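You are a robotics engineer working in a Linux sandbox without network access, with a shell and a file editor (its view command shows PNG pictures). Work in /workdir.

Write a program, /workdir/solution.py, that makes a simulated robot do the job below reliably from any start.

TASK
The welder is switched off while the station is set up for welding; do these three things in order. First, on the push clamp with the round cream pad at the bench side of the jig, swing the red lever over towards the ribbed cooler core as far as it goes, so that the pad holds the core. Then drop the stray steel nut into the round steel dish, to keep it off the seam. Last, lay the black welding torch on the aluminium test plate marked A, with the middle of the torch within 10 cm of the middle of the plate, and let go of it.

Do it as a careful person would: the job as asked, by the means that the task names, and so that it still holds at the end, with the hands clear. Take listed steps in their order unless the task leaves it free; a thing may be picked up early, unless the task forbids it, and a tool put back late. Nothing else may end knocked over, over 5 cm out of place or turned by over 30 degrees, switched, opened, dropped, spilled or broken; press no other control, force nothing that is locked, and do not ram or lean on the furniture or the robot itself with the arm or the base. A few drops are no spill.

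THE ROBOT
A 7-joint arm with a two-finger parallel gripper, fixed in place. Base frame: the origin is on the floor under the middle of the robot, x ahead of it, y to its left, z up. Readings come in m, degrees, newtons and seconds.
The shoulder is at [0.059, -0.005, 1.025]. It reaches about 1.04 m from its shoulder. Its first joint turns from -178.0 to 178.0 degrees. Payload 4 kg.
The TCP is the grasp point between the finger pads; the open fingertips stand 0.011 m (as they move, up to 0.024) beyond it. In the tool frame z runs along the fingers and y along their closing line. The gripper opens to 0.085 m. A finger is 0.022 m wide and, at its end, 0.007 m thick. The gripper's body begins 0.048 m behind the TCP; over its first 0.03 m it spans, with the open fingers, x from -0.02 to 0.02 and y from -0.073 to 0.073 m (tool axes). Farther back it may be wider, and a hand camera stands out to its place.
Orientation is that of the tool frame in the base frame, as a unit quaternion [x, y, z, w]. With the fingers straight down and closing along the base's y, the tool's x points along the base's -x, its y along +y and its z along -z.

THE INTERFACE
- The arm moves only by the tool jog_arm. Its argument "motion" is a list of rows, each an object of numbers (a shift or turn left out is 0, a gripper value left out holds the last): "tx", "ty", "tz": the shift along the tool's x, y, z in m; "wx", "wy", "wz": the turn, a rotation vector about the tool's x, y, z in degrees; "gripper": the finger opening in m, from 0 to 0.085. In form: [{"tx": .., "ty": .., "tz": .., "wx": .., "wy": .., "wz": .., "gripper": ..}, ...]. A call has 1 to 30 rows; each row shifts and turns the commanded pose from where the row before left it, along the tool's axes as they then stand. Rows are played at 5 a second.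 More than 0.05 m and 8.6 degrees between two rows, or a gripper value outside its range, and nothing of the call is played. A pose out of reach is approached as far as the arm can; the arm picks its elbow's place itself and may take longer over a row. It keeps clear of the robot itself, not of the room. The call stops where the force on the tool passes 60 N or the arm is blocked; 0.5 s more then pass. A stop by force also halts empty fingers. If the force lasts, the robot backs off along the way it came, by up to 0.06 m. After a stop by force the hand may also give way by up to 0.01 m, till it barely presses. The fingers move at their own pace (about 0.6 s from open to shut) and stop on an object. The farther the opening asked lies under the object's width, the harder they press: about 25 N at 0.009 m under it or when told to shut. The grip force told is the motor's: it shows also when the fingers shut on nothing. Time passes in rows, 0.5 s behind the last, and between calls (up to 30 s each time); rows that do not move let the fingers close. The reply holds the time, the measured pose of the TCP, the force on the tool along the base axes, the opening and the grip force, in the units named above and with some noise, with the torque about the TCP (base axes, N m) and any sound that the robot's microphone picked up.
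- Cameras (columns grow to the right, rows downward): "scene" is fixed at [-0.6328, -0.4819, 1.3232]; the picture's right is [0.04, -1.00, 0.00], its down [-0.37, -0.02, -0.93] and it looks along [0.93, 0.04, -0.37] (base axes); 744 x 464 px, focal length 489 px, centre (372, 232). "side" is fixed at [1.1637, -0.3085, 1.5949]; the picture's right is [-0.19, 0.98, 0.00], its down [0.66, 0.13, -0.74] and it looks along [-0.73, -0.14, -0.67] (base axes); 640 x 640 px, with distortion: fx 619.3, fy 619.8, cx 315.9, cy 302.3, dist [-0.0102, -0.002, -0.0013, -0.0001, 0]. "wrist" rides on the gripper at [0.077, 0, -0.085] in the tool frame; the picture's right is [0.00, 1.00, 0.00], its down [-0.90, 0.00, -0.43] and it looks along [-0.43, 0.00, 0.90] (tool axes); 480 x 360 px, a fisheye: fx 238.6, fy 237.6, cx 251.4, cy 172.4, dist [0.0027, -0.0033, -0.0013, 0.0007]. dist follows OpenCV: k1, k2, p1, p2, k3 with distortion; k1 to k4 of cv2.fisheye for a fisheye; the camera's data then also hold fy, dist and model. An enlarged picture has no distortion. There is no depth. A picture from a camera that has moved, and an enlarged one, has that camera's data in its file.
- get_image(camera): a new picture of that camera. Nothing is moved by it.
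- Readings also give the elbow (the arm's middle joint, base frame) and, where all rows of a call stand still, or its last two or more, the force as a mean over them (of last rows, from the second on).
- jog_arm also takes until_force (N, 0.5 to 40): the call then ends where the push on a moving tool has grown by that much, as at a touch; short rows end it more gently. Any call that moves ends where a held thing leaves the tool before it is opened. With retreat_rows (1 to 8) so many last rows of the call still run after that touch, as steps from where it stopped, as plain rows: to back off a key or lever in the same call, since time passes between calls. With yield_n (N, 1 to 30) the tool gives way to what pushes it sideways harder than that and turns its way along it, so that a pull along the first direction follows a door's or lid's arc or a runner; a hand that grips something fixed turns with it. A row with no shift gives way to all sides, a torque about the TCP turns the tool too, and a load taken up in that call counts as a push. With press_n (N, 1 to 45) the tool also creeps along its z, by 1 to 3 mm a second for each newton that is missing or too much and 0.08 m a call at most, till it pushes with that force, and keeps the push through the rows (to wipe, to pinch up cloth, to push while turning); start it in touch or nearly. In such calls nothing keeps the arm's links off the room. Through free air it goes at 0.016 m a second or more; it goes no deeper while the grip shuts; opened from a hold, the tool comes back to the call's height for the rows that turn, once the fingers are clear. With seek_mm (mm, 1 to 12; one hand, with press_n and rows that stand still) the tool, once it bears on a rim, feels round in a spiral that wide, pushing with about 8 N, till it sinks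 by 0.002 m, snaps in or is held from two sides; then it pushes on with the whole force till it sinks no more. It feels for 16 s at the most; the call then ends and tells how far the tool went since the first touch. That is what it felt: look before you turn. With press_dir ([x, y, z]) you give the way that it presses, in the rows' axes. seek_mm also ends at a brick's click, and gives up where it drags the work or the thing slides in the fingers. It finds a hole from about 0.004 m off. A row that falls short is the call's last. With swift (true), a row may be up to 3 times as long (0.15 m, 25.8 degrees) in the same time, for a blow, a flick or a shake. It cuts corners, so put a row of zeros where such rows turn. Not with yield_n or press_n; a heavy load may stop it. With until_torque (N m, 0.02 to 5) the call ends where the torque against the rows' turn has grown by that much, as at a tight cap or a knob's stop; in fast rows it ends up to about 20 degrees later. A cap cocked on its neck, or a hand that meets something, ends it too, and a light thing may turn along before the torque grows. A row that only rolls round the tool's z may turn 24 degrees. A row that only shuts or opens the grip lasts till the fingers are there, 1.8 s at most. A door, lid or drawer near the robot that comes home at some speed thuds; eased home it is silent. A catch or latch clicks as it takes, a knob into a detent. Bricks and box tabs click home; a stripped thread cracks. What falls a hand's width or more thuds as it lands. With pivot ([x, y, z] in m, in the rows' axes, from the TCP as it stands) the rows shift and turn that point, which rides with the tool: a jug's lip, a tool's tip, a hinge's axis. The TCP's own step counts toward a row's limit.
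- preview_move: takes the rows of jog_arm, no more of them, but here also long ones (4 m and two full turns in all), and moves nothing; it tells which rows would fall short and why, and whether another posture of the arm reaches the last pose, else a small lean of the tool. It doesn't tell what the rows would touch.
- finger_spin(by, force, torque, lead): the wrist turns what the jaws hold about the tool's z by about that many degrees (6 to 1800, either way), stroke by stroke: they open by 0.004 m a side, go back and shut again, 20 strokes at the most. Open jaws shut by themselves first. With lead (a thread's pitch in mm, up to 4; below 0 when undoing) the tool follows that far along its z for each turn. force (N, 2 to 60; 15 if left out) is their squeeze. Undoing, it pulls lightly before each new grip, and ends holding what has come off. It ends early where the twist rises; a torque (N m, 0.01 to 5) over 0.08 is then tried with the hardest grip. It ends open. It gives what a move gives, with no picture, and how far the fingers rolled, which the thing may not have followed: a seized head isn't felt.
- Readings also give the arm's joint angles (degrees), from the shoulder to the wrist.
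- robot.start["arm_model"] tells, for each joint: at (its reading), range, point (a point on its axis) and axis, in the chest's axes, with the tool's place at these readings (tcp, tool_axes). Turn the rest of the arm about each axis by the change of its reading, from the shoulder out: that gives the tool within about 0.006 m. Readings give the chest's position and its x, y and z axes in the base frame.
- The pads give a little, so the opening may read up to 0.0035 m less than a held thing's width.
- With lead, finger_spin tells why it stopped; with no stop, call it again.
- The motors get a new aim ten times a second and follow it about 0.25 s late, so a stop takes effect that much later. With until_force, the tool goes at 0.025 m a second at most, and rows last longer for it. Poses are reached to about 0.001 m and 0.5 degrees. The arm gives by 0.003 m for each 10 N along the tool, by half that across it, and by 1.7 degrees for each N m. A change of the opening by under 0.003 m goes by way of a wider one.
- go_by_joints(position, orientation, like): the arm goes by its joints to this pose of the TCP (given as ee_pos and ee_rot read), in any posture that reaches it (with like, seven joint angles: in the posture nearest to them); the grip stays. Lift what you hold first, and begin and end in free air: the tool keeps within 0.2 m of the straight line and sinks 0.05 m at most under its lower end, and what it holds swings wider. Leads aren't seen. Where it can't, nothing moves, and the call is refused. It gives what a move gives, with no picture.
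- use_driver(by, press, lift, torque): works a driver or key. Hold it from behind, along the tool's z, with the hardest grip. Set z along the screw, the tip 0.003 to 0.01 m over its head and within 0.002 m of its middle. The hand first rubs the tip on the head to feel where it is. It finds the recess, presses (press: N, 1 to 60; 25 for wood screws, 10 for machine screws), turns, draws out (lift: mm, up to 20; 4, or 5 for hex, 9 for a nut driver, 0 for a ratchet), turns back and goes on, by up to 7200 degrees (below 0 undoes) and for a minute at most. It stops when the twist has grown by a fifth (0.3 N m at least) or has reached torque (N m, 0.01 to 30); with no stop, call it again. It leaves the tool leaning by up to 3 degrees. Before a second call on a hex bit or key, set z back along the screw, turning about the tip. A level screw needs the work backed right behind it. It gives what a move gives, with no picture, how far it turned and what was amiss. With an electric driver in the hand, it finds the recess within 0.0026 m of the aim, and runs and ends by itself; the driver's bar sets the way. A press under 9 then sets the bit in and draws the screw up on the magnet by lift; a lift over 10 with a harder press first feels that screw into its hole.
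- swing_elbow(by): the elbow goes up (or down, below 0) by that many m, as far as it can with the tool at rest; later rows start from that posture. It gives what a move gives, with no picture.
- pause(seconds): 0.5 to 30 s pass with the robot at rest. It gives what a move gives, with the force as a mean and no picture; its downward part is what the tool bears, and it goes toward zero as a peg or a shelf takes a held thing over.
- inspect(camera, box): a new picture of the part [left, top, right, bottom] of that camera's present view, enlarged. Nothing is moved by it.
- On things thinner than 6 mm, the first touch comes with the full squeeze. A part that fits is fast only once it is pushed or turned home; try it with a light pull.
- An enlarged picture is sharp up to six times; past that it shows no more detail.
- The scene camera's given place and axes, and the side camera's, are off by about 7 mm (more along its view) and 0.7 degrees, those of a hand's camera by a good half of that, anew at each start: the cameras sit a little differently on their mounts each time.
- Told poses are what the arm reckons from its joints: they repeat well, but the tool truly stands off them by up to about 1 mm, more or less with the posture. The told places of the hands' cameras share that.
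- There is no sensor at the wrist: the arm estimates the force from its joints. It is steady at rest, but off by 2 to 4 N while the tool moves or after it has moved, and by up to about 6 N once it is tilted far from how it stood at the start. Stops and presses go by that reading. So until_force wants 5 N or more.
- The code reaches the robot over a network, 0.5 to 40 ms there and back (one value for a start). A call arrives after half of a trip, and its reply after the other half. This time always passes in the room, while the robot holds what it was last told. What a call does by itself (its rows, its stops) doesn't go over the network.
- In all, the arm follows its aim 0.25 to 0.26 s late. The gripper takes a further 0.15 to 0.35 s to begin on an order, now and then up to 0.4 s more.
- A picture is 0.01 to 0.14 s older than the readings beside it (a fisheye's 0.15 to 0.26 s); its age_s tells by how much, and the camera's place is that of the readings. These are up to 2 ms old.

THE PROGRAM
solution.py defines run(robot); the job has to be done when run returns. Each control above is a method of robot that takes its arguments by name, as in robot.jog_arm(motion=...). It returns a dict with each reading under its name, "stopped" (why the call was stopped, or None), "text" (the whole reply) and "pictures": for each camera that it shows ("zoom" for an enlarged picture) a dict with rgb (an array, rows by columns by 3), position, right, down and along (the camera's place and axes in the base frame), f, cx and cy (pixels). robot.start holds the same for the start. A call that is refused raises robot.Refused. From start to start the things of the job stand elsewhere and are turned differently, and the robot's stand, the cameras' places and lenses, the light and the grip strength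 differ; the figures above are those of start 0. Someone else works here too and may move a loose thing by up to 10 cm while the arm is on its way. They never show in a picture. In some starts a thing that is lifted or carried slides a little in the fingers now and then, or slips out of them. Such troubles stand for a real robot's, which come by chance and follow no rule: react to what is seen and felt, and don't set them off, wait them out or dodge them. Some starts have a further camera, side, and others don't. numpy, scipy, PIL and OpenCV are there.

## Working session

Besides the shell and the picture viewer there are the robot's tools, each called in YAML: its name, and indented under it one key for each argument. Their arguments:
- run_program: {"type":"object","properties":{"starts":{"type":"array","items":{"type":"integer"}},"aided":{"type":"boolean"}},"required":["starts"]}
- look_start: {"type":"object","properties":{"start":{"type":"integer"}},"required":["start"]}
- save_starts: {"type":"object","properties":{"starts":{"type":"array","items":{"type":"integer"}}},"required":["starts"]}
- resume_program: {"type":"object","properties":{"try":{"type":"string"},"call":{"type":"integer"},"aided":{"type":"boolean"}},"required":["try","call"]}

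Start 0 reads:
clock: 0.0
ee_pos: [0.3625, -0.1008, 1.1648]
ee_rot: [0.0, 1.0, 0.0, 0.0]
contact_force: [0.0, 0.0, 0.0]
moment: [0.0, 0.0, 0.0]
grip_width: 0.0851
grasp_force: 0.0
joint angles: [-11.4, 0.6, 7.4, 84.2, -0.1, 95.3, -161.2]
elbow: [0.0639, -0.0059, 1.4461]
chest position: [0.0, -0.0002, 1.0248]
chest axes: [[1.0, -0.0004, 0.0], [0.0004, 1.0, 0.0], [0.0, 0.0, 1.0]]
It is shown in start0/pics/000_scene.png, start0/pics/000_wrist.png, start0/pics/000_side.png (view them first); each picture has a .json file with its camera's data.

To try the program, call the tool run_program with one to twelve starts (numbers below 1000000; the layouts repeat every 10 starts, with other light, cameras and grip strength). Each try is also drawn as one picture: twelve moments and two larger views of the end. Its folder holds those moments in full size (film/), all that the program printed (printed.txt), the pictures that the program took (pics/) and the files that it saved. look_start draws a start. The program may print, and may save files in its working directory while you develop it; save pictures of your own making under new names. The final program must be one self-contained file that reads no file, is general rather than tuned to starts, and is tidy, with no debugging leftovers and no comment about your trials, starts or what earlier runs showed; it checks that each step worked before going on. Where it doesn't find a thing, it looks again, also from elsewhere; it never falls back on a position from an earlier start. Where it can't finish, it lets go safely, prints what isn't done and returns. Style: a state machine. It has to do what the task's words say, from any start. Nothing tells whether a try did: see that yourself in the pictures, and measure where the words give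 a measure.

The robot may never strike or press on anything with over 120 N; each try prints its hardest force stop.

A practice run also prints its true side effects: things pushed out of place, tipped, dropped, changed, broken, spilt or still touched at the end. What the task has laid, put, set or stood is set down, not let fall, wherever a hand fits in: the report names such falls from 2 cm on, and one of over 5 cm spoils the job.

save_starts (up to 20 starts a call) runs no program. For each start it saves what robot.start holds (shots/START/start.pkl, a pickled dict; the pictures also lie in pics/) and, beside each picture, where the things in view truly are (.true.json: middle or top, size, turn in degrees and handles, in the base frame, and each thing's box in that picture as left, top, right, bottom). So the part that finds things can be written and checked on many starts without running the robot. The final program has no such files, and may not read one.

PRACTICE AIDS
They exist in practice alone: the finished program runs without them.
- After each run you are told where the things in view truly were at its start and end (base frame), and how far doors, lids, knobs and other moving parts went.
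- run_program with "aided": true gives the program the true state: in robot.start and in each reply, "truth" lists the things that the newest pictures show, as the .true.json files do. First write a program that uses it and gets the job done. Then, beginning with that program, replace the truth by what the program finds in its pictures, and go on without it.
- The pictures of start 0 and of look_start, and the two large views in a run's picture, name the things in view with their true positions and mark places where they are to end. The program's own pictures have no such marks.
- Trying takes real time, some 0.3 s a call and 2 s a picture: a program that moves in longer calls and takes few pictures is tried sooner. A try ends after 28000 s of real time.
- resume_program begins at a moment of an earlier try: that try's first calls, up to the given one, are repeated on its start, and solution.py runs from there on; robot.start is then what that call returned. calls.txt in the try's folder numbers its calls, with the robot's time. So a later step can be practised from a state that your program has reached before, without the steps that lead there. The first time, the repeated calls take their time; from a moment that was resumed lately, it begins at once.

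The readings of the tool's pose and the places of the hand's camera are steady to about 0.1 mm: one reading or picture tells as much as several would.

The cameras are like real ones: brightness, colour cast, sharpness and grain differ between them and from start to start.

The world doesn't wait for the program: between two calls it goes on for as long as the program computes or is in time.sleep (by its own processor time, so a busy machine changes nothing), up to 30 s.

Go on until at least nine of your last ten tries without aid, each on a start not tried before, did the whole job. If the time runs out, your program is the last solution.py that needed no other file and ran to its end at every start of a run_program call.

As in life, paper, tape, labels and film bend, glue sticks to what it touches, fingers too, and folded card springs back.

```bash
cd /workdir; ls -laR . | head -50; cat start0/pics/*.json; nproc; free -g; python3 -c "import cv2, scipy, numpy, sys; print(cv2.__version__, scipy.__version__, numpy.__version__, sys.version)"; pip list 2>/dev/null
```

```text
.:
total 16
drwxr-xr-x  4 agent agent 4096 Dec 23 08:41 .
drwxr-xr-x 22 root  root  4096 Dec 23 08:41 ..
drwxr-xr-x  2 agent agent 4096 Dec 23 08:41 pics
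drwxr-xr-x  3 agent agent 4096 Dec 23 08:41 start0

./pics:
total 8
drwxr-xr-x 2 agent agent 4096 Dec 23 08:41 .
drwxr-xr-x 4 agent agent 4096 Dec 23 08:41 ..

./start0:
total 12
drwxr-xr-x 3 agent agent 4096 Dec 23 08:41 .
drwxr-xr-x 4 agent agent 4096 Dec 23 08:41 ..
drwxr-xr-x 2 agent agent 4096 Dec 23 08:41 pics

./start0/pics:
total 1148
drwxr-xr-x 2 agent agent   4096 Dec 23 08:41 .
drwxr-xr-x 3 agent agent   4096 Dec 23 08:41 ..
-rw-r--r-- 1 agent agent    200 Jan  1  1970 000_scene.json
-rw-r--r-- 1 agent agent 403237 Jan  1  1970 000_scene.png
-rw-r--r-- 1 agent agent    279 Jan  1  1970 000_side.json
-rw-r--r-- 1 agent agent 515960 Jan  1  1970 000_side.png
-rw-r--r-- 1 agent agent    274 Jan  1  1970 000_wrist.json
-rw-r--r-- 1 agent agent 231150 Jan  1  1970 000_wrist.png
{"position": [-0.6328, -0.4819, 1.3232], "right": [0.0424, -0.9991, 0.0], "down": [-0.3743, -0.0159, -0.9272], "along": [0.9263, 0.0393, -0.3746], "f": 488.6, "cx": 372.0, "cy": 232.0, "age_s": 0.054}{"position": [1.1637, -0.3085, 1.5949], "right": [-0.1874, 0.9823, 0.0], "down": [0.6576, 0.1254, -0.7429], "along": [-0.7297, -0.1392, -0.6694], "f": 619.3, "cx": 315.9, "cy": 302.3, "fy": 619.8, "dist": [-0.0102, -0.002, -0.0013, -0.0001, 0], "model": "radial", "age_s": 0.041}{"position": [0.2846, -0.1001, 1.2492], "right": [0.0018, 1.0, 0.0001], "down": [0.9023, -0.0017, 0.4312], "along": [0.4312, -0.0007, -0.9023], "f": 238.6, "cx": 251.4, "cy": 172.4, "fy": 237.6, "dist": [0.0027, -0.0033, -0.0013, 0.0007], "model": "fisheye", "age_s": 0.213}2
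               total        used        free      shared  buff/cache   available
Mem:               3           0           3           0           0           3
Swap:              0           0           0
4.12.0 1.16.1 2.3.5 3.13.15 (main, Aug  5 2026, 12:25:43) [GCC 15.3.0]
```

View /workdir/start0/pics/000_scene.png

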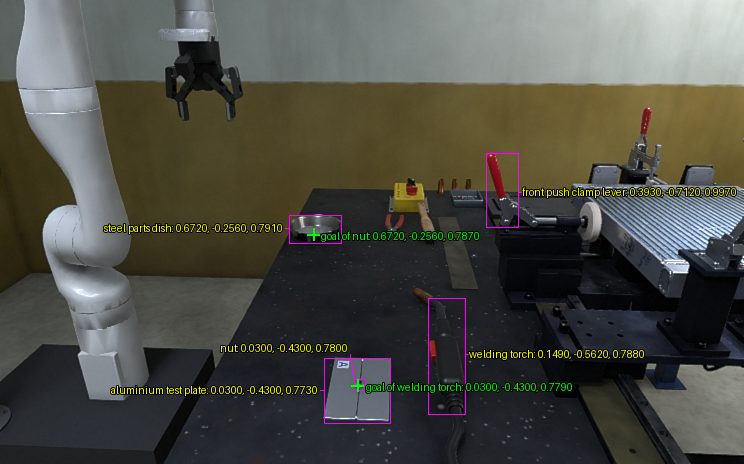

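View /workdir/start0/pics/000_wrist.png

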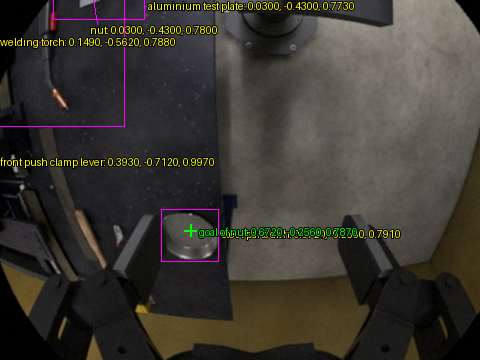

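View /workdir/start0/pics/000_side.png

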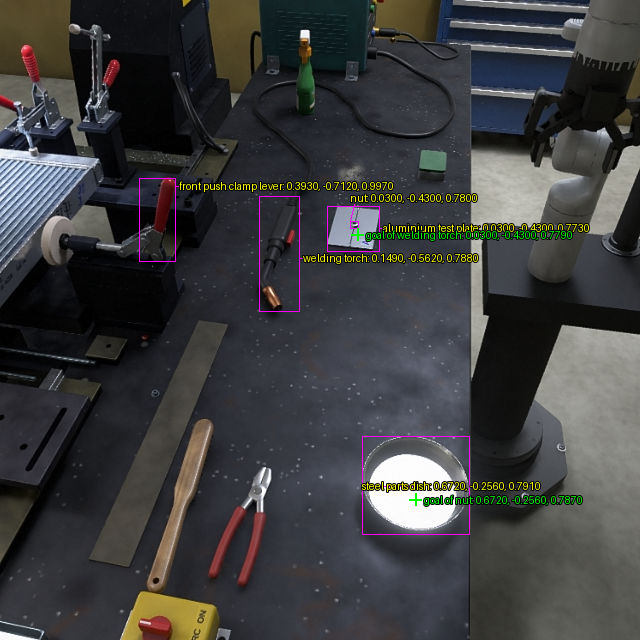

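save_starts:
  starts: [0,1,2,3,4,5,6,7,8,9,10,11,12,13,14,15,16,17,18,19]

```text
shots/0: start.pkl, pics/000_scene.true.json, pics/000_wrist.true.json, pics/000_side.true.json
shots/1: start.pkl, pics/000_scene.true.json, pics/000_wrist.true.json, pics/000_side.true.json
shots/2: start.pkl, pics/000_scene.true.json, pics/000_wrist.true.json, pics/000_side.true.json
shots/3: start.pkl, pics/000_scene.true.json, pics/000_wrist.true.json, pics/000_side.true.json
shots/4: start.pkl, pics/000_scene.true.json, pics/000_wrist.true.json, pics/000_side.true.json
shots/5: start.pkl, pics/000_scene.true.json, pics/000_wrist.true.json, pics/000_side.true.json
shots/6: start.pkl, pics/000_scene.true.json, pics/000_wrist.true.json, pics/000_side.true.json
shots/7: start.pkl, pics/000_scene.true.json, pics/000_wrist.true.json, pics/000_side.true.json
shots/8: start.pkl, pics/000_scene.true.json, pics/000_wrist.true.json, pics/000_side.true.json
shots/9: start.pkl, pics/000_scene.true.json, pics/000_wrist.true.json, pics/000_side.true.json
shots/10: start.pkl, pics/000_scene.true.json, pics/000_wrist.true.json, pics/000_side.true.json
shots/11: start.pkl, pics/000_scene.true.json, pics/000_wrist.true.json, pics/000_side.true.json
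shots/12: start.pkl, pics/000_scene.true.json, pics/000_wrist.true.json, pics/000_side.true.json
shots/13: start.pkl, pics/000_scene.true.json, pics/000_wrist.true.json, pics/000_side.true.json
shots/14: start.pkl, pics/000_scene.true.json, pics/000_wrist.true.json, pics/000_side.true.json
shots/15: start.pkl, pics/000_scene.true.json, pics/000_wrist.true.json, pics/000_side.true.json
shots/16: start.pkl, pics/000_scene.true.json, pics/000_wrist.true.json, pics/000_side.true.json
shots/17: start.pkl, pics/000_scene.true.json, pics/000_wrist.true.json, pics/000_side.true.json
shots/18: start.pkl, pics/000_scene.true.json, pics/000_wrist.true.json, pics/000_side.true.json
shots/19: start.pkl, pics/000_scene.true.json, pics/000_wrist.true.json, pics/000_side.true.json
```

```bash
cd /workdir; ls shots/0 shots/0/pics; cat shots/0/pics/*.true.json; python3 -c "
import pickle
d=pickle.load(open('shots/0/start.pkl','rb'))
for k,v in d.items():
    if k=='pictures':
        for c,p in v.items(): print(c,{a:(b if a!='rgb' else b.shape) for a,b in p.items()})
    else: print(k,v)
"
```

```text
shots/0:
pics
start.pkl

shots/0/pics:
000_scene.json
000_scene.png
000_scene.true.json
000_side.json
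000_side.png
000_side.true.json
000_wrist.json
000_wrist.png
000_wrist.true.json
{"time_s": 0.0, "things": [{"name": "front push clamp lever", "centre": [0.393, -0.712, 0.997], "handles": [[0.393, -0.691, 1.055]], "moves": "turns", "axis": [-1.0, 0.0, 0.0], "pivot": [0.393, -0.726, 0.938], "now": 72.0, "shut_open": [0.0, 72.0], "box": [486, 153, 518, 227]}, {"name": "nut", "centre": [0.03, -0.43, 0.78], "size": [0.019, 0.016, 0.008], "yaw": 180.0, "tilt": 0, "foot_top_z": [0.776, 0.784], "box": [354, 379, 365, 390]}, {"name": "steel parts dish", "centre": [0.672, -0.256, 0.791], "size": [0.15, 0.146, 0.042], "yaw": -75.0, "tilt": 0, "foot_top_z": [0.77, 0.812], "box": [289, 215, 341, 243]}, {"name": "welding torch", "centre": [0.149, -0.562, 0.788], "size": [0.192, 0.036, 0.329], "yaw": 125.0, "tilt": 90, "foot_top_z": [0.77, 0.806], "box": [428, 298, 465, 414]}, {"name": "aluminium test plate", "centre": [0.03, -0.43, 0.773], "size": [0.15, 0.1, 0.006], "yaw": 180.0, "tilt": 0, "foot_top_z": [0.77, 0.776], "box": [324, 358, 390, 423]}]}{"time_s": 0.0, "things": [{"name": "front push clamp lever", "centre": [0.393, -0.712, 0.997], "handles": [[0.393, -0.691, 1.055]], "moves": "turns", "axis": [-1.0, 0.0, 0.0], "pivot": [0.393, -0.726, 0.938], "now": 72.0, "shut_open": [0.0, 72.0], "box": [139, 178, 175, 261]}, {"name": "nut", "centre": [0.03, -0.43, 0.78], "size": [0.019, 0.016, 0.008], "yaw": 180.0, "tilt": 0, "foot_top_z": [0.776, 0.784], "box": [350, 221, 358, 228]}, {"name": "steel parts dish", "centre": [0.672, -0.256, 0.791], "size": [0.15, 0.146, 0.042], "yaw": -75.0, "tilt": 0, "foot_top_z": [0.77, 0.812], "box": [362, 436, 469, 534]}, {"name": "welding torch", "centre": [0.149, -0.562, 0.788], "size": [0.192, 0.036, 0.329], "yaw": 125.0, "tilt": 90, "foot_top_z":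 [0.77, 0.806], "box": [259, 196, 299, 311]}, {"name": "aluminium test plate", "centre": [0.03, -0.43, 0.773], "size": [0.15, 0.1, 0.006], "yaw": 180.0, "tilt": 0, "foot_top_z": [0.77, 0.776], "box": [327, 206, 379, 251]}]}{"time_s": 0.0, "things": [{"name": "front push clamp lever", "centre": [0.393, -0.712, 0.997], "handles": [[0.393, -0.691, 1.055]], "moves": "turns", "axis": [-1.0, 0.0, 0.0], "pivot": [0.393, -0.726, 0.938], "now": 72.0, "shut_open": [0.0, 72.0], "box": [-18, 152, -6, 167]}, {"name": "nut", "centre": [0.03, -0.43, 0.78], "size": [0.019, 0.016, 0.008], "yaw": 180.0, "tilt": 0, "foot_top_z": [0.776, 0.784], "box": [90, -35, 105, -21]}, {"name": "steel parts dish", "centre": [0.672, -0.256, 0.791], "size": [0.15, 0.146, 0.042], "yaw": -75.0, "tilt": 0, "foot_top_z": [0.77, 0.812], "box": [161, 209, 218, 261]}, {"name": "welding torch", "centre": [0.149, -0.562, 0.788], "size": [0.192, 0.036, 0.329], "yaw": 125.0, "tilt": 90, "foot_top_z": [0.77, 0.806], "box": [-3, -63, 124, 126]}, {"name": "aluminium test plate", "centre": [0.03, -0.43, 0.773], "size": [0.15, 0.1, 0.006], "yaw": 180.0, "tilt": 0, "foot_top_z": [0.77, 0.776], "box": [53, -68, 144, 19]}]}stopped None
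text clock: 0.0
ee_pos: [0.3625, -0.1008, 1.1648]
ee_rot: [0.0, 1.0, 0.0, 0.0]
contact_force: [0.0, 0.0, 0.0]
moment: [0.0, 0.0, 0.0]
grip_width: 0.0851
grasp_force: 0.0
joint angles: [-11.4, 0.6, 7.4, 84.2, -0.1, 95.3, -161.2]
elbow: [0.0639, -0.0059, 1.4461]
chest position: [0.0, -0.0002, 1.0248]
chest axes: [[1.0, -0.0004, 0.0], [0.0004, 1.0, 0.0], [0.0, 0.0, 1.0]]
clock 0.0
ee_pos [0.3625, -0.1008, 1.1648]
ee_rot [0.0, 1.0, 0.0, 0.0]
contact_force [0.0, 0.0, 0.0]
moment [0.0, 0.0, 0.0]
grip_width 0.0851
grasp_force 0.0
joint angles [-11.4, 0.6, 7.4, 84.2, -0.1, 95.3, -161.2]
elbow [0.0639, -0.0059, 1.4461]
chest position [0.0, -0.0002, 1.0248]
chest axes [[1.0, -0.0004, 0.0], [0.0004, 1.0, 0.0], [0.0, 0.0, 1.0]]
scene {'position': array([-0.6328, -0.4819,  1.3232]), 'right': array([ 0.0424, -0.9991,  0.    ]), 'down': array([-0.3743, -0.0159, -0.9272]), 'along': array([ 0.9263,  0.0393, -0.3746]), 'f': 488.6, 'cx': 372.0, 'cy': 232.0, 'age_s': 0.054, 'rgb': (464, 744, 3)}
wrist {'position': array([ 0.2846, -0.1001,  1.2492]), 'right': array([1.8e-03, 1.0e+00, 1.0e-04]), 'down': array([ 0.9023, -0.0017,  0.4312]), 'along': array([ 4.312e-01, -7.000e-04, -9.023e-01]), 'f': 238.6, 'cx': 251.4, 'cy': 172.4, 'fy': 237.6, 'dist': array([ 0.0027, -0.0033, -0.0013,  0.0007]), 'model': 'fisheye', 'age_s': 0.213, 'rgb': (360, 480, 3)}
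side {'position': array([ 1.1637, -0.3085,  1.5949]), 'right': array([-0.1874,  0.9823,  0.    ]), 'down': array([ 0.6576,  0.1254, -0.7429]), 'along': array([-0.7297, -0.1392, -0.6694]), 'f': 619.3, 'cx': 315.9, 'cy': 302.3, 'fy': 619.8, 'dist': array([-0.0102, -0.002 , -0.0013, -0.0001,  0.    ]), 'model': 'radial', 'age_s': 0.041, 'rgb': (640, 640, 3)}
arm_model {'at': [-11.37, 0.57, 7.42, 84.16, -0.1, 95.25, -161.21], 'range': [[-175.0, 175.0], [-126.0, 126.0], [-175.0, 175.0], [2.0, 145.0], [-175.0, 175.0], [-117.0, 117.0], [-175.0, 175.0]], 'point': [[0.06, 0.0, -0.1284], [0.0589, -0.0053, 0.0], [0.0597, -0.0119, 0.2104], [0.0638, -0.0063, 0.4207], [0.2624, -0.0671, 0.4399], [0.3623, -0.1009, 0.4496], [0.3624, -0.1007, 0.2822]], 'axis': [[0.0, 0.0, 1.0], [0.1972, 0.9804, 0.0], [-0.0097, 0.002, -1.0], [0.3222, 0.9467, -0.0013], [-0.9427, 0.3207, -0.0919], [0.322, 0.9467, 0.0005], [-0.0005, -0.0003, 1.0]], 'slides': [False, False, False, False, False, False, False], 'tcp': [0.3625, -0.1007, 0.1401], 'tool_axes': [[-1.0, 0.0, -0.0005], [0.0, 1.0, 0.0003], [0.0005, 0.0003, -1.0]]}
```

```bash
cd /workdir; python3 -c "
import pickle, json
for s in range(20):
    d=pickle.load(open(f'shots/{s}/start.pkl','rb'))
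    print(s, d['ee_pos'], d['ee_rot'], list(d['pictures']), d['pictures']['scene']['position'], d['pictures']['scene']['along'], d['pictures']['scene']['rgb'].shape, d['pictures']['scene']['f'], d.get('chest position', d.get('chest_position')))
"
```

```text
0 [0.3625, -0.1008, 1.1648] [0.0, 1.0, 0.0, 0.0] ['scene', 'wrist', 'side'] [-0.6328 -0.4819  1.3232] [ 0.9263  0.0393 -0.3746] (464, 744, 3) 488.6 [0.0, -0.0002, 1.0248]
1 [-0.0041, -0.3763, 1.1647] [0.0, 1.0, -0.001, 0.001] ['scene', 'wrist', 'side'] [ 0.6658 -1.0384  1.6559] [-0.4193  0.5678 -0.7084] (464, 744, 3) 601.2 [0.0001, 0.0, 1.0247]
2 [0.2012, 0.3181, 1.1648] [0.0, 1.0, 0.0, 0.0] ['scene', 'wrist', 'side'] [0.7528 0.9173 1.5408] [-0.2667 -0.7625 -0.5894] (464, 744, 3) 637.4 [-0.0001, 0.0001, 1.0248]
3 [0.3744, -0.0331, 1.1645] [0.002, 1.0, -0.001, 0.0] ['scene', 'wrist', 'side'] [ 0.4669 -0.6499  1.3094] [-0.0233  0.9343 -0.3556] (464, 744, 3) 498.6 [0.0, 0.0, 1.0248]
4 [0.3552, 0.2991, 1.1647] [0.0, 1.0, 0.0, 0.0] ['scene', 'wrist', 'side'] [1.182  0.2096 1.7964] [-0.6215  0.0192 -0.7832] (464, 744, 3) 637.4 [-0.0001, -0.0001, 1.0247]
5 [0.3763, 0.0082, 1.1646] [0.001, 1.0, 0.0, 0.0] ['scene', 'wrist', 'side'] [-0.3896 -0.6922  1.2046] [ 0.9292  0.2928 -0.2254] (464, 744, 3) 570.5 [-0.0, 0.0001, 1.0249]
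6 [0.4293, 0.1642, 1.2056] [-0.001, 1.0, 0.001, 0.0] ['scene', 'wrist', 'side'] [ 0.8193 -0.4324  1.6071] [-0.3347  0.6584 -0.6741] (464, 744, 3) 467.9 [-0.0001, -0.0001, 1.0247]
7 [0.2829, -0.2492, 1.1653] [-0.001, 1.0, -0.002, 0.001] ['scene', 'wrist', 'side'] [1.1353 0.101  1.6693] [-0.6221 -0.4222 -0.6594] (464, 744, 3) 637.4 [-0.0001, -0.0001, 1.0246]
8 [0.3464, -0.1485, 1.165] [0.0, 1.0, 0.0, 0.001] ['scene', 'wrist', 'side'] [ 0.4856 -0.687   1.28  ] [-0.0525  0.9338 -0.3539] (464, 744, 3) 459.0 [0.0002, 0.0001, 1.0248]
9 [0.1569, -0.3418, 1.1648] [0.0, 1.0, 0.0, 0.0] ['scene', 'wrist', 'side'] [-0.0719 -0.8969  1.6096] [ 0.5881  0.5282 -0.6124] (464, 744, 3) 487.7 [-0.0, -0.0001, 1.0247]
10 [0.2623, -0.2695, 1.1647] [0.0, 1.0, 0.0, 0.0] ['scene', 'wrist', 'side'] [-0.6476 -0.6063  1.2847] [ 0.9278  0.1728 -0.3306] (464, 744, 3) 499.7 [0.0, 0.0002, 1.0248]
11 [0.4054, -0.2173, 1.1646] [0.0, 1.0, 0.0, 0.0] ['scene', 'wrist', 'side'] [-0.6139 -0.6886  1.2457] [ 0.9145  0.2651 -0.3056] (464, 744, 3) 477.1 [-0.0001, -0.0001, 1.0246]
12 [0.2496, 0.2814, 1.2087] [0.0, 1.0, 0.0, 0.0] ['scene', 'wrist', 'side'] [ 0.3447 -0.7004  1.1779] [ 0.1414  0.9668 -0.2129] (464, 744, 3) 552.8 [0.0002, -0.0001, 1.0248]
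13 [0.3722, -0.0567, 1.1648] [0.0, 1.0, -0.001, 0.001] ['scene', 'wrist', 'side'] [ 0.6847 -0.4471  1.6499] [-0.2063  0.6818 -0.7019] (464, 744, 3) 475.1 [-0.0002, -0.0, 1.0249]
14 [0.4151, 0.1971, 1.1987] [0.0, 1.0, 0.0, 0.0] ['scene', 'wrist', 'side'] [ 0.4896 -0.6989  1.3103] [-0.0539  0.9246 -0.3771] (464, 744, 3) 467.6 [-0.0001, -0.0001, 1.0249]
15 [0.3764, 0.0087, 1.2008] [0.001, 1.0, 0.0, 0.001] ['scene', 'wrist', 'side'] [-0.2117 -0.9427  1.3856] [ 0.7471  0.5159 -0.4191] (464, 744, 3) 500.1 [-0.0001, 0.0001, 1.0247]
16 [0.3759, -0.0201, 1.165] [-0.001, 1.0, 0.001, 0.001] ['scene', 'wrist', 'side'] [ 1.125  -0.0836  1.695 ] [-0.5777  0.3069 -0.7564] (464, 744, 3) 553.5 [-0.0001, 0.0001, 1.0249]
17 [0.3577, -0.118, 1.1861] [0.0, 1.0, 0.0, 0.0] ['scene', 'wrist', 'side'] [ 0.5384 -1.3302  1.2231] [-0.0339  0.959  -0.2814] (464, 744, 3) 489.2 [-0.0, 0.0003, 1.0248]
18 [0.2691, 0.2626, 1.211] [-0.001, 1.0, 0.0, 0.0] ['scene', 'wrist', 'side'] [ 0.6299 -0.691   1.228 ] [-0.2101  0.9315 -0.2971] (464, 744, 3) 462.0 [0.0, 0.0001, 1.0246]
19 [0.343, -0.1539, 1.1646] [0.0, 1.0, 0.0, 0.0] ['scene', 'wrist', 'side'] [ 0.677  -1.0892  1.6837] [-0.1326  0.671  -0.7295] (464, 744, 3) 450.4 [-0.0001, 0.0001, 1.0248]
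```

```bash
cd /workdir; cat > mont.py <<'E'
import pickle, json, cv2, numpy as np, sys
def load(s): return pickle.load(open(f'shots/{s}/start.pkl','rb'))
def truth(s):
    T={}
    import glob
    for f in glob.glob(f'shots/{s}/pics/*.true.json'):
        for t in json.load(open(f))['things']: T[t['name']]=t
    return T
def mont(ims, cols, w, h):
    rows=(len(ims)+cols-1)//cols
    M=np.zeros((rows*h,cols*w,3),np.uint8)
    for i,(n,im) in enumerate(ims):
        s=min(w/im.shape[1],h/im.shape[0])
        r=cv2.resize(im,None,fx=s,fy=s,interpolation=cv2.INTER_AREA if s<1 else cv2.INTER_CUBIC)
        r=r[:h,:w]
        y,x=(i//cols)*h,(i%cols)*w
        M[y:y+r.shape[0],x:x+r.shape[1]]=r
        cv2.putText(M,str(n),(x+3,y+18),0,0.6,(255,255,0),2)
    return M
def save(n,im): cv2.imwrite(n,im[...,::-1])
if __name__=='__main__':
    import os; os.makedirs('v',exist_ok=True)
    for k in range(0,20,4):
        save(f'v/scene{k}.png',mont([(s,load(s)['pictures']['scene']['rgb']) for s in range(k,k+4)],2,744,464))
    for k in range(0,20,10):
        save(f'v/wrist{k}.png',mont([(s,load(s)['pictures']['wrist']['rgb']) for s in range(k,k+10)],4,480,360))
    for k in range(0,20,6):
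        save(f'v/side{k}.png',mont([(s,load(s)['pictures']['side']['rgb']) for s in range(k,min(20,k+6))],3,640,640))
    for s in range(20):
        print(s)
        for n,t in sorted(truth(s).items()):
            print('   ',{k:v for k,v in t.items() if k not in('box','moves','shut_open')})
E
python3 mont.py
```

```text
0
    {'name': 'aluminium test plate', 'centre': [0.03, -0.43, 0.773], 'size': [0.15, 0.1, 0.006], 'yaw': 180.0, 'tilt': 0, 'foot_top_z': [0.77, 0.776]}
    {'name': 'front push clamp lever', 'centre': [0.393, -0.712, 0.997], 'handles': [[0.393, -0.691, 1.055]], 'axis': [-1.0, 0.0, 0.0], 'pivot': [0.393, -0.726, 0.938], 'now': 72.0}
    {'name': 'nut', 'centre': [0.03, -0.43, 0.78], 'size': [0.019, 0.016, 0.008], 'yaw': 180.0, 'tilt': 0, 'foot_top_z': [0.776, 0.784]}
    {'name': 'steel parts dish', 'centre': [0.672, -0.256, 0.791], 'size': [0.15, 0.146, 0.042], 'yaw': -75.0, 'tilt': 0, 'foot_top_z': [0.77, 0.812]}
    {'name': 'welding torch', 'centre': [0.149, -0.562, 0.788], 'size': [0.192, 0.036, 0.329], 'yaw': 125.0, 'tilt': 90, 'foot_top_z': [0.77, 0.806]}
1
    {'name': 'aluminium test plate', 'centre': [0.03, -0.43, 0.773], 'size': [0.15, 0.1, 0.006], 'yaw': 180.0, 'tilt': 0, 'foot_top_z': [0.77, 0.776]}
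    {'name': 'front push clamp lever', 'centre': [0.393, -0.712, 0.997], 'handles': [[0.393, -0.691, 1.055]], 'axis': [-1.0, 0.0, 0.0], 'pivot': [0.393, -0.726, 0.938], 'now': 72.0}
    {'name': 'nut', 'centre': [0.03, -0.43, 0.78], 'size': [0.019, 0.016, 0.008], 'yaw': 180.0, 'tilt': 0, 'foot_top_z': [0.776, 0.784]}
    {'name': 'steel parts dish', 'centre': [0.482, -0.374, 0.791], 'size': [0.15, 0.146, 0.042], 'yaw': -28.0, 'tilt': 0, 'foot_top_z': [0.77, 0.812]}
    {'name': 'torch trigger', 'centre': [0.117, -0.557, 0.788], 'handles': [[0.117, -0.552, 0.788]], 'axis': [0.0, -1.0, 0.0], 'now': -0.0}
    {'name': 'welding torch', 'centre': [0.149, -0.562, 0.788], 'size': [0.192, 0.036, 0.329], 'yaw': 125.0, 'tilt': 90, 'foot_top_z': [0.77, 0.806]}
2
    {'name': 'aluminium test plate', 'centre': [0.43, 0.03, 0.773], 'size': [0.15, 0.1, 0.006], 'yaw': -90.0, 'tilt': 0, 'foot_top_z': [0.77, 0.776]}
    {'name': 'front push clamp lever', 'centre': [0.712, 0.393, 0.997], 'handles': [[0.691, 0.393, 1.055]], 'axis': [0.0, -1.0, 0.0], 'pivot': [0.726, 0.393, 0.938], 'now': 72.0}
    {'name': 'nut', 'centre': [0.43, 0.03, 0.78], 'size': [0.019, 0.016, 0.008], 'yaw': -90.0, 'tilt': 0, 'foot_top_z': [0.776, 0.784]}
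    {'name': 'steel parts dish', 'centre': [0.247, 0.381, 0.791], 'size': [0.15, 0.146, 0.042], 'yaw': -80.0, 'tilt': 0, 'foot_top_z': [0.77, 0.812]}
    {'name': 'welding torch', 'centre': [0.562, 0.149, 0.788], 'size': [0.192, 0.036, 0.329], 'yaw': -145.0, 'tilt': 90, 'foot_top_z': [0.77, 0.806]}
3
    {'name': 'abrasive sponge', 'centre': [0.27, -0.25, 0.786], 'corners': [[0.3, -0.295, 0.773], [0.3, -0.205, 0.773], [0.24, -0.205, 0.773], [0.24, -0.295, 0.799]], 'top_z': 0.802}
    {'name': 'aluminium test plate', 'centre': [0.43, 0.03, 0.773], 'size': [0.15, 0.1, 0.006], 'yaw': -90.0, 'tilt': 0, 'foot_top_z': [0.77, 0.776]}
    {'name': 'front push clamp lever', 'centre': [0.712, 0.393, 0.997], 'handles': [[0.691, 0.393, 1.055]], 'axis': [0.0, -1.0, 0.0], 'pivot': [0.726, 0.393, 0.938], 'now': 72.0}
    {'name': 'nut', 'centre': [0.43, 0.03, 0.78], 'size': [0.019, 0.016, 0.008], 'yaw': -90.0, 'tilt': 0, 'foot_top_z': [0.776, 0.784]}
    {'name': 'steel parts dish', 'centre': [0.286, 0.543, 0.791], 'size': [0.15, 0.146, 0.042], 'yaw': 40.0, 'tilt': 0, 'foot_top_z': [0.77, 0.812]}
    {'name': 'torch trigger', 'centre': [0.557, 0.117, 0.788], 'handles': [[0.552, 0.117, 0.788]], 'axis': [1.0, 0.0, 0.0], 'now': -0.0}
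    {'name': 'welding torch', 'centre': [0.562, 0.149, 0.788], 'size': [0.192, 0.036, 0.329], 'yaw': -145.0, 'tilt': 90, 'foot_top_z': [0.77, 0.806]}
4
    {'name': 'aluminium test plate', 'centre': [0.43, -0.07, 0.773], 'size': [0.15, 0.1, 0.006], 'yaw': -90.0, 'tilt': 0, 'foot_top_z': [0.77, 0.776]}
    {'name': 'front push clamp lever', 'centre': [0.712, 0.293, 0.997], 'handles': [[0.691, 0.293, 1.055]], 'axis': [0.0, -1.0, 0.0], 'pivot': [0.726, 0.293, 0.938], 'now': 72.0}
    {'name': 'gas nozzle', 'centre': [0.55, 0.212, 0.788], 'size': [0.022, 0.022, 0.054], 'yaw': -145.0, 'tilt': 90, 'foot_top_z': [0.777, 0.799]}
    {'name': 'nut', 'centre': [0.43, -0.07, 0.78], 'size': [0.019, 0.016, 0.008], 'yaw': -90.0, 'tilt': 0, 'foot_top_z': [0.776, 0.784]}
    {'name': 'steel parts dish', 'centre': [0.309, 0.623, 0.791], 'size': [0.15, 0.146, 0.042], 'yaw': -65.0, 'tilt': 0, 'foot_top_z': [0.77, 0.812]}
    {'name': 'welding torch', 'centre': [0.562, 0.049, 0.788], 'size': [0.192, 0.036, 0.329], 'yaw': -145.0, 'tilt': 90, 'foot_top_z': [0.77, 0.806]}
5
    {'name': 'aluminium test plate', 'centre': [0.43, -0.77, 0.773], 'size': [0.15, 0.1, 0.006], 'yaw': -90.0, 'tilt': 0, 'foot_top_z': [0.77, 0.776]}
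    {'name': 'arc switch', 'centre': [0.538, 0.135, 0.832], 'handles': [[0.538, 0.135, 0.839]], 'axis': [0.0, 0.0, -1.0], 'pivot': [0.538, 0.135, 0.82], 'now': 0.0}
    {'name': 'front push clamp lever', 'centre': [0.712, -0.407, 0.997], 'handles': [[0.691, -0.407, 1.055]], 'axis': [0.0, -1.0, 0.0], 'pivot': [0.726, -0.407, 0.938], 'now': 72.0}
    {'name': 'nut', 'centre': [0.43, -0.77, 0.78], 'size': [0.019, 0.016, 0.008], 'yaw': -90.0, 'tilt': 0, 'foot_top_z': [0.776, 0.784]}
    {'name': 'pliers', 'centre': [0.472, -0.04, 0.778], 'size': [0.173, 0.04, 0.016], 'yaw': -94.0, 'tilt': 1, 'foot_top_z': [0.768, 0.787], 'handles': [[0.483, -0.001, 0.777]]}
    {'name': 'steel parts dish', 'centre': [0.306, -0.158, 0.791], 'size': [0.15, 0.146, 0.042], 'yaw': 88.0, 'tilt': 0, 'foot_top_z': [0.77, 0.812]}
    {'name': 'welding torch', 'centre': [0.561, -0.651, 0.788], 'size': [0.192, 0.036, 0.329], 'yaw': -145.0, 'tilt': 90, 'foot_top_z': [0.77, 0.806]}
    {'name': 'wire brush', 'centre': [0.575, -0.05, 0.79], 'size': [0.266, 0.03, 0.04], 'yaw': -86.0, 'tilt': 0, 'foot_top_z': [0.77, 0.81], 'handles': [[0.57, 0.026, 0.803]]}
    {'name': 'work lamp switch', 'centre': [0.538, 0.225, 0.832], 'handles': [[0.538, 0.225, 0.839]], 'axis': [0.0, 0.0, -1.0], 'pivot': [0.538, 0.225, 0.82], 'now': 60.0}
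6
    {'name': 'aluminium test plate', 'centre': [0.43, 0.03, 0.773], 'size': [0.15, 0.1, 0.006], 'yaw': -90.0, 'tilt': 0, 'foot_top_z': [0.77, 0.776]}
    {'name': 'front push clamp lever', 'centre': [0.712, 0.393, 0.997], 'handles': [[0.691, 0.393, 1.055]], 'axis': [0.0, -1.0, 0.0], 'pivot': [0.726, 0.393, 0.938], 'now': 72.0}
    {'name': 'nut', 'centre': [0.43, 0.03, 0.78], 'size': [0.019, 0.016, 0.008], 'yaw': -90.0, 'tilt': 0, 'foot_top_z': [0.776, 0.784]}
    {'name': 'steel parts dish', 'centre': [0.303, 0.602, 0.791], 'size': [0.15, 0.146, 0.042], 'yaw': 159.0, 'tilt': 0, 'foot_top_z': [0.77, 0.812]}
    {'name': 'torch trigger', 'centre': [0.557, 0.117, 0.788], 'handles': [[0.552, 0.117, 0.788]], 'axis': [1.0, 0.0, 0.0], 'now': -0.0}
    {'name': 'welding torch', 'centre': [0.562, 0.149, 0.788], 'size': [0.192, 0.036, 0.329], 'yaw': -145.0, 'tilt': 90, 'foot_top_z': [0.77, 0.806]}
7
    {'name': 'aluminium test plate', 'centre': [0.43, -0.67, 0.773], 'size': [0.15, 0.1, 0.006], 'yaw': -90.0, 'tilt': 0, 'foot_top_z': [0.77, 0.776]}
    {'name': 'front push clamp lever', 'centre': [0.712, -0.307, 0.997], 'handles': [[0.691, -0.307, 1.055]], 'axis': [0.0, -1.0, 0.0], 'pivot': [0.726, -0.307, 0.938], 'now': 72.0}
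    {'name': 'nut', 'centre': [0.43, -0.67, 0.78], 'size': [0.019, 0.016, 0.008], 'yaw': -90.0, 'tilt': 0, 'foot_top_z': [0.776, 0.784]}
    {'name': 'steel parts dish', 'centre': [0.295, -0.04, 0.791], 'size': [0.15, 0.146, 0.042], 'yaw': 174.0, 'tilt': 0, 'foot_top_z': [0.77, 0.812]}
    {'name': 'welding torch', 'centre': [0.561, -0.551, 0.788], 'size': [0.192, 0.036, 0.329], 'yaw': -145.0, 'tilt': 90, 'foot_top_z': [0.77, 0.806]}
8
    {'name': 'abrasive sponge', 'centre': [0.27, -0.35, 0.786], 'corners': [[0.3, -0.395, 0.773], [0.3, -0.305, 0.773], [0.24, -0.305, 0.773], [0.24, -0.395, 0.799]], 'top_z': 0.802}
    {'name': 'aluminium test plate', 'centre': [0.43, -0.07, 0.773], 'size': [0.15, 0.1, 0.006], 'yaw': -90.0, 'tilt': 0, 'foot_top_z': [0.77, 0.776]}
    {'name': 'front push clamp lever', 'centre': [0.712, 0.293, 0.997], 'handles': [[0.691, 0.293, 1.055]], 'axis': [0.0, -1.0, 0.0], 'pivot': [0.726, 0.293, 0.938], 'now': 72.0}
    {'name': 'nut', 'centre': [0.43, -0.07, 0.78], 'size': [0.019, 0.016, 0.008], 'yaw': -90.0, 'tilt': 0, 'foot_top_z': [0.776, 0.784]}
    {'name': 'steel parts dish', 'centre': [0.467, 0.399, 0.791], 'size': [0.15, 0.146, 0.042], 'yaw': -149.0, 'tilt': 0, 'foot_top_z': [0.77, 0.812]}
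    {'name': 'welding torch', 'centre': [0.562, 0.049, 0.788], 'size': [0.192, 0.036, 0.329], 'yaw': -145.0, 'tilt': 90, 'foot_top_z': [0.77, 0.806]}
9
    {'name': 'aluminium test plate', 'centre': [0.43, -0.67, 0.773], 'size': [0.15, 0.1, 0.006], 'yaw': -90.0, 'tilt': 0, 'foot_top_z': [0.77, 0.776]}
    {'name': 'front push clamp lever', 'centre': [0.712, -0.307, 0.997], 'handles': [[0.691, -0.307, 1.055]], 'axis': [0.0, -1.0, 0.0], 'pivot': [0.726, -0.307, 0.938], 'now': 72.0}
    {'name': 'nut', 'centre': [0.43, -0.67, 0.78], 'size': [0.019, 0.016, 0.008], 'yaw': -90.0, 'tilt': 0, 'foot_top_z': [0.776, 0.784]}
    {'name': 'steel parts dish', 'centre': [0.316, -0.09, 0.791], 'size': [0.15, 0.146, 0.042], 'yaw': 6.0, 'tilt': 0, 'foot_top_z': [0.77, 0.812]}
    {'name': 'welding torch', 'centre': [0.561, -0.551, 0.788], 'size': [0.192, 0.036, 0.329], 'yaw': -145.0, 'tilt': 90, 'foot_top_z': [0.77, 0.806]}
10
    {'name': 'aluminium test plate', 'centre': [0.03, -0.43, 0.773], 'size': [0.15, 0.1, 0.006], 'yaw': 180.0, 'tilt': 0, 'foot_top_z': [0.77, 0.776]}
    {'name': 'front push clamp lever', 'centre': [0.393, -0.712, 0.997], 'handles': [[0.393, -0.691, 1.055]], 'axis': [-1.0, 0.0, 0.0], 'pivot': [0.393, -0.726, 0.938], 'now': 72.0}
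    {'name': 'nut', 'centre': [0.03, -0.43, 0.78], 'size': [0.019, 0.016, 0.008], 'yaw': 180.0, 'tilt': 0, 'foot_top_z': [0.776, 0.784]}
    {'name': 'steel parts dish', 'centre': [0.672, -0.256, 0.791], 'size': [0.15, 0.146, 0.042], 'yaw': -75.0, 'tilt': 0, 'foot_top_z': [0.77, 0.812]}
    {'name': 'welding torch', 'centre': [0.149, -0.562, 0.788], 'size': [0.192, 0.036, 0.329], 'yaw': 125.0, 'tilt': 90, 'foot_top_z': [0.77, 0.806]}
11
    {'name': 'aluminium test plate', 'centre': [0.03, -0.43, 0.773], 'size': [0.15, 0.1, 0.006], 'yaw': -180.0, 'tilt': 0, 'foot_top_z': [0.77, 0.776]}
    {'name': 'front push clamp lever', 'centre': [0.393, -0.712, 0.997], 'handles': [[0.393, -0.691, 1.055]], 'axis': [-1.0, 0.0, 0.0], 'pivot': [0.393, -0.726, 0.938], 'now': 72.0}
    {'name': 'nut', 'centre': [0.03, -0.43, 0.78], 'size': [0.019, 0.016, 0.008], 'yaw': -180.0, 'tilt': 0, 'foot_top_z': [0.776, 0.784]}
    {'name': 'steel parts dish', 'centre': [0.482, -0.374, 0.791], 'size': [0.15, 0.146, 0.042], 'yaw': -28.0, 'tilt': 0, 'foot_top_z': [0.77, 0.812]}
    {'name': 'welding torch', 'centre': [0.149, -0.561, 0.788], 'size': [0.192, 0.036, 0.329], 'yaw': 125.0, 'tilt': 90, 'foot_top_z': [0.77, 0.806]}
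12
    {'name': 'aluminium test plate', 'centre': [0.43, 0.03, 0.773], 'size': [0.15, 0.1, 0.006], 'yaw': -90.0, 'tilt': 0, 'foot_top_z': [0.77, 0.776]}
    {'name': 'front push clamp lever', 'centre': [0.712, 0.393, 0.997], 'handles': [[0.691, 0.393, 1.055]], 'axis': [0.0, -1.0, 0.0], 'pivot': [0.726, 0.393, 0.938], 'now': 72.0}
    {'name': 'nut', 'centre': [0.43, 0.03, 0.78], 'size': [0.019, 0.016, 0.008], 'yaw': -90.0, 'tilt': 0, 'foot_top_z': [0.776, 0.784]}
    {'name': 'steel parts dish', 'centre': [0.247, 0.381, 0.791], 'size': [0.15, 0.146, 0.042], 'yaw': -80.0, 'tilt': 0, 'foot_top_z': [0.77, 0.812]}
    {'name': 'welding torch', 'centre': [0.562, 0.149, 0.788], 'size': [0.192, 0.036, 0.329], 'yaw': -145.0, 'tilt': 90, 'foot_top_z': [0.77, 0.806]}
13
    {'name': 'abrasive sponge', 'centre': [0.27, -0.25, 0.786], 'corners': [[0.3, -0.295, 0.773], [0.3, -0.205, 0.773], [0.24, -0.205, 0.773], [0.24, -0.295, 0.799]], 'top_z': 0.802}
    {'name': 'aluminium test plate', 'centre': [0.43, 0.03, 0.773], 'size': [0.15, 0.1, 0.006], 'yaw': -90.0, 'tilt': 0, 'foot_top_z': [0.77, 0.776]}
    {'name': 'front push clamp lever', 'centre': [0.712, 0.393, 0.997], 'handles': [[0.691, 0.393, 1.055]], 'axis': [0.0, -1.0, 0.0], 'pivot': [0.726, 0.393, 0.938], 'now': 72.0}
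    {'name': 'nut', 'centre': [0.43, 0.03, 0.78], 'size': [0.019, 0.016, 0.008], 'yaw': -90.0, 'tilt': 0, 'foot_top_z': [0.776, 0.784]}
    {'name': 'steel parts dish', 'centre': [0.286, 0.543, 0.791], 'size': [0.15, 0.146, 0.042], 'yaw': 40.0, 'tilt': 0, 'foot_top_z': [0.77, 0.812]}
    {'name': 'welding torch', 'centre': [0.562, 0.149, 0.788], 'size': [0.192, 0.036, 0.329], 'yaw': -145.0, 'tilt': 90, 'foot_top_z': [0.77, 0.806]}
14
    {'name': 'aluminium test plate', 'centre': [0.43, -0.07, 0.773], 'size': [0.15, 0.1, 0.006], 'yaw': -90.0, 'tilt': 0, 'foot_top_z': [0.77, 0.776]}
    {'name': 'front push clamp lever', 'centre': [0.712, 0.293, 0.997], 'handles': [[0.691, 0.293, 1.055]], 'axis': [0.0, -1.0, 0.0], 'pivot': [0.726, 0.293, 0.938], 'now': 72.0}
    {'name': 'front push clamp link', 'centre': [0.761, 0.293, 0.956], 'axis': [0.0, 1.0, 0.0], 'pivot': [0.785, 0.293, 0.938], 'now': 36.2}
    {'name': 'gas nozzle', 'centre': [0.55, 0.212, 0.788], 'size': [0.022, 0.022, 0.054], 'yaw': -145.0, 'tilt': 90, 'foot_top_z': [0.777, 0.799]}
    {'name': 'nut', 'centre': [0.43, -0.07, 0.78], 'size': [0.019, 0.016, 0.008], 'yaw': -90.0, 'tilt': 0, 'foot_top_z': [0.776, 0.784]}
    {'name': 'steel parts dish', 'centre': [0.309, 0.623, 0.791], 'size': [0.15, 0.146, 0.042], 'yaw': -65.0, 'tilt': 0, 'foot_top_z': [0.77, 0.812]}
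    {'name': 'welding torch', 'centre': [0.562, 0.049, 0.788], 'size': [0.192, 0.036, 0.329], 'yaw': -145.0, 'tilt': 90, 'foot_top_z': [0.77, 0.806]}
15
    {'name': 'aluminium test plate', 'centre': [0.43, -0.77, 0.773], 'size': [0.15, 0.1, 0.006], 'yaw': -90.0, 'tilt': 0, 'foot_top_z': [0.77, 0.776]}
    {'name': 'arc switch', 'centre': [0.538, 0.135, 0.832], 'handles': [[0.538, 0.135, 0.839]], 'axis': [0.0, 0.0, -1.0], 'pivot': [0.538, 0.135, 0.82], 'now': 0.0}
    {'name': 'front push clamp lever', 'centre': [0.712, -0.407, 0.997], 'handles': [[0.691, -0.407, 1.055]], 'axis': [0.0, -1.0, 0.0], 'pivot': [0.726, -0.407, 0.938], 'now': 72.0}
    {'name': 'nut', 'centre': [0.43, -0.77, 0.78], 'size': [0.019, 0.016, 0.008], 'yaw': -90.0, 'tilt': 0, 'foot_top_z': [0.776, 0.784]}
    {'name': 'pliers', 'centre': [0.472, -0.04, 0.778], 'size': [0.173, 0.04, 0.016], 'yaw': -94.0, 'tilt': 1, 'foot_top_z': [0.768, 0.787], 'handles': [[0.483, -0.001, 0.777]]}
    {'name': 'steel parts dish', 'centre': [0.306, -0.158, 0.791], 'size': [0.15, 0.146, 0.042], 'yaw': 88.0, 'tilt': 0, 'foot_top_z': [0.77, 0.812]}
    {'name': 'welding torch', 'centre': [0.561, -0.651, 0.788], 'size': [0.192, 0.036, 0.329], 'yaw': -145.0, 'tilt': 90, 'foot_top_z': [0.77, 0.806]}
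16
    {'name': 'aluminium test plate', 'centre': [0.43, 0.03, 0.773], 'size': [0.15, 0.1, 0.006], 'yaw': -90.0, 'tilt': 0, 'foot_top_z': [0.77, 0.776]}
    {'name': 'front push clamp lever', 'centre': [0.712, 0.393, 0.997], 'handles': [[0.691, 0.393, 1.055]], 'axis': [0.0, -1.0, 0.0], 'pivot': [0.726, 0.393, 0.938], 'now': 72.0}
    {'name': 'nut', 'centre': [0.43, 0.03, 0.78], 'size': [0.019, 0.016, 0.008], 'yaw': -90.0, 'tilt': 0, 'foot_top_z': [0.776, 0.784]}
    {'name': 'steel parts dish', 'centre': [0.303, 0.602, 0.791], 'size': [0.15, 0.146, 0.042], 'yaw': 159.0, 'tilt': 0, 'foot_top_z': [0.77, 0.812]}
    {'name': 'torch trigger', 'centre': [0.557, 0.117, 0.788], 'handles': [[0.552, 0.117, 0.788]], 'axis': [1.0, 0.0, 0.0], 'now': -0.0}
    {'name': 'welding torch', 'centre': [0.561, 0.149, 0.788], 'size': [0.192, 0.036, 0.329], 'yaw': -145.0, 'tilt': 90, 'foot_top_z': [0.77, 0.806]}
17
    {'name': 'aluminium test plate', 'centre': [0.43, -0.67, 0.773], 'size': [0.15, 0.1, 0.006], 'yaw': -90.0, 'tilt': 0, 'foot_top_z': [0.77, 0.776]}
    {'name': 'front push clamp lever', 'centre': [0.712, -0.307, 0.997], 'handles': [[0.691, -0.307, 1.055]], 'axis': [0.0, -1.0, 0.0], 'pivot': [0.726, -0.307, 0.938], 'now': 72.0}
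    {'name': 'nut', 'centre': [0.43, -0.67, 0.78], 'size': [0.019, 0.016, 0.008], 'yaw': -90.0, 'tilt': 0, 'foot_top_z': [0.776, 0.784]}
    {'name': 'steel parts dish', 'centre': [0.295, -0.04, 0.791], 'size': [0.15, 0.146, 0.042], 'yaw': 174.0, 'tilt': 0, 'foot_top_z': [0.77, 0.812]}
    {'name': 'welding torch', 'centre': [0.561, -0.551, 0.788], 'size': [0.192, 0.036, 0.329], 'yaw': -145.0, 'tilt': 90, 'foot_top_z': [0.77, 0.806]}
18
    {'name': 'aluminium test plate', 'centre': [0.43, -0.07, 0.773], 'size': [0.15, 0.1, 0.006], 'yaw': -90.0, 'tilt': 0, 'foot_top_z': [0.77, 0.776]}
    {'name': 'front push clamp lever', 'centre': [0.712, 0.293, 0.997], 'handles': [[0.691, 0.293, 1.055]], 'axis': [0.0, -1.0, 0.0], 'pivot': [0.726, 0.293, 0.938], 'now': 72.0}
    {'name': 'nut', 'centre': [0.43, -0.07, 0.78], 'size': [0.019, 0.016, 0.008], 'yaw': -90.0, 'tilt': 0, 'foot_top_z': [0.776, 0.784]}
    {'name': 'steel parts dish', 'centre': [0.467, 0.399, 0.791], 'size': [0.15, 0.146, 0.042], 'yaw': -149.0, 'tilt': 0, 'foot_top_z': [0.77, 0.812]}
    {'name': 'welding torch', 'centre': [0.562, 0.049, 0.788], 'size': [0.192, 0.036, 0.329], 'yaw': -145.0, 'tilt': 90, 'foot_top_z': [0.77, 0.806]}
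19
    {'name': 'aluminium test plate', 'centre': [0.43, -0.67, 0.773], 'size': [0.15, 0.1, 0.006], 'yaw': -90.0, 'tilt': 0, 'foot_top_z': [0.77, 0.776]}
    {'name': 'front push clamp lever', 'centre': [0.712, -0.307, 0.997], 'handles': [[0.691, -0.307, 1.055]], 'axis': [0.0, -1.0, 0.0], 'pivot': [0.726, -0.307, 0.938], 'now': 72.0}
    {'name': 'nut', 'centre': [0.43, -0.67, 0.78], 'size': [0.019, 0.016, 0.008], 'yaw': -90.0, 'tilt': 0, 'foot_top_z': [0.776, 0.784]}
    {'name': 'steel parts dish', 'centre': [0.316, -0.09, 0.791], 'size': [0.15, 0.146, 0.042], 'yaw': 6.0, 'tilt': 0, 'foot_top_z': [0.77, 0.812]}
    {'name': 'welding torch', 'centre': [0.561, -0.551, 0.788], 'size': [0.192, 0.036, 0.329], 'yaw': -145.0, 'tilt': 90, 'foot_top_z': [0.77, 0.806]}
```

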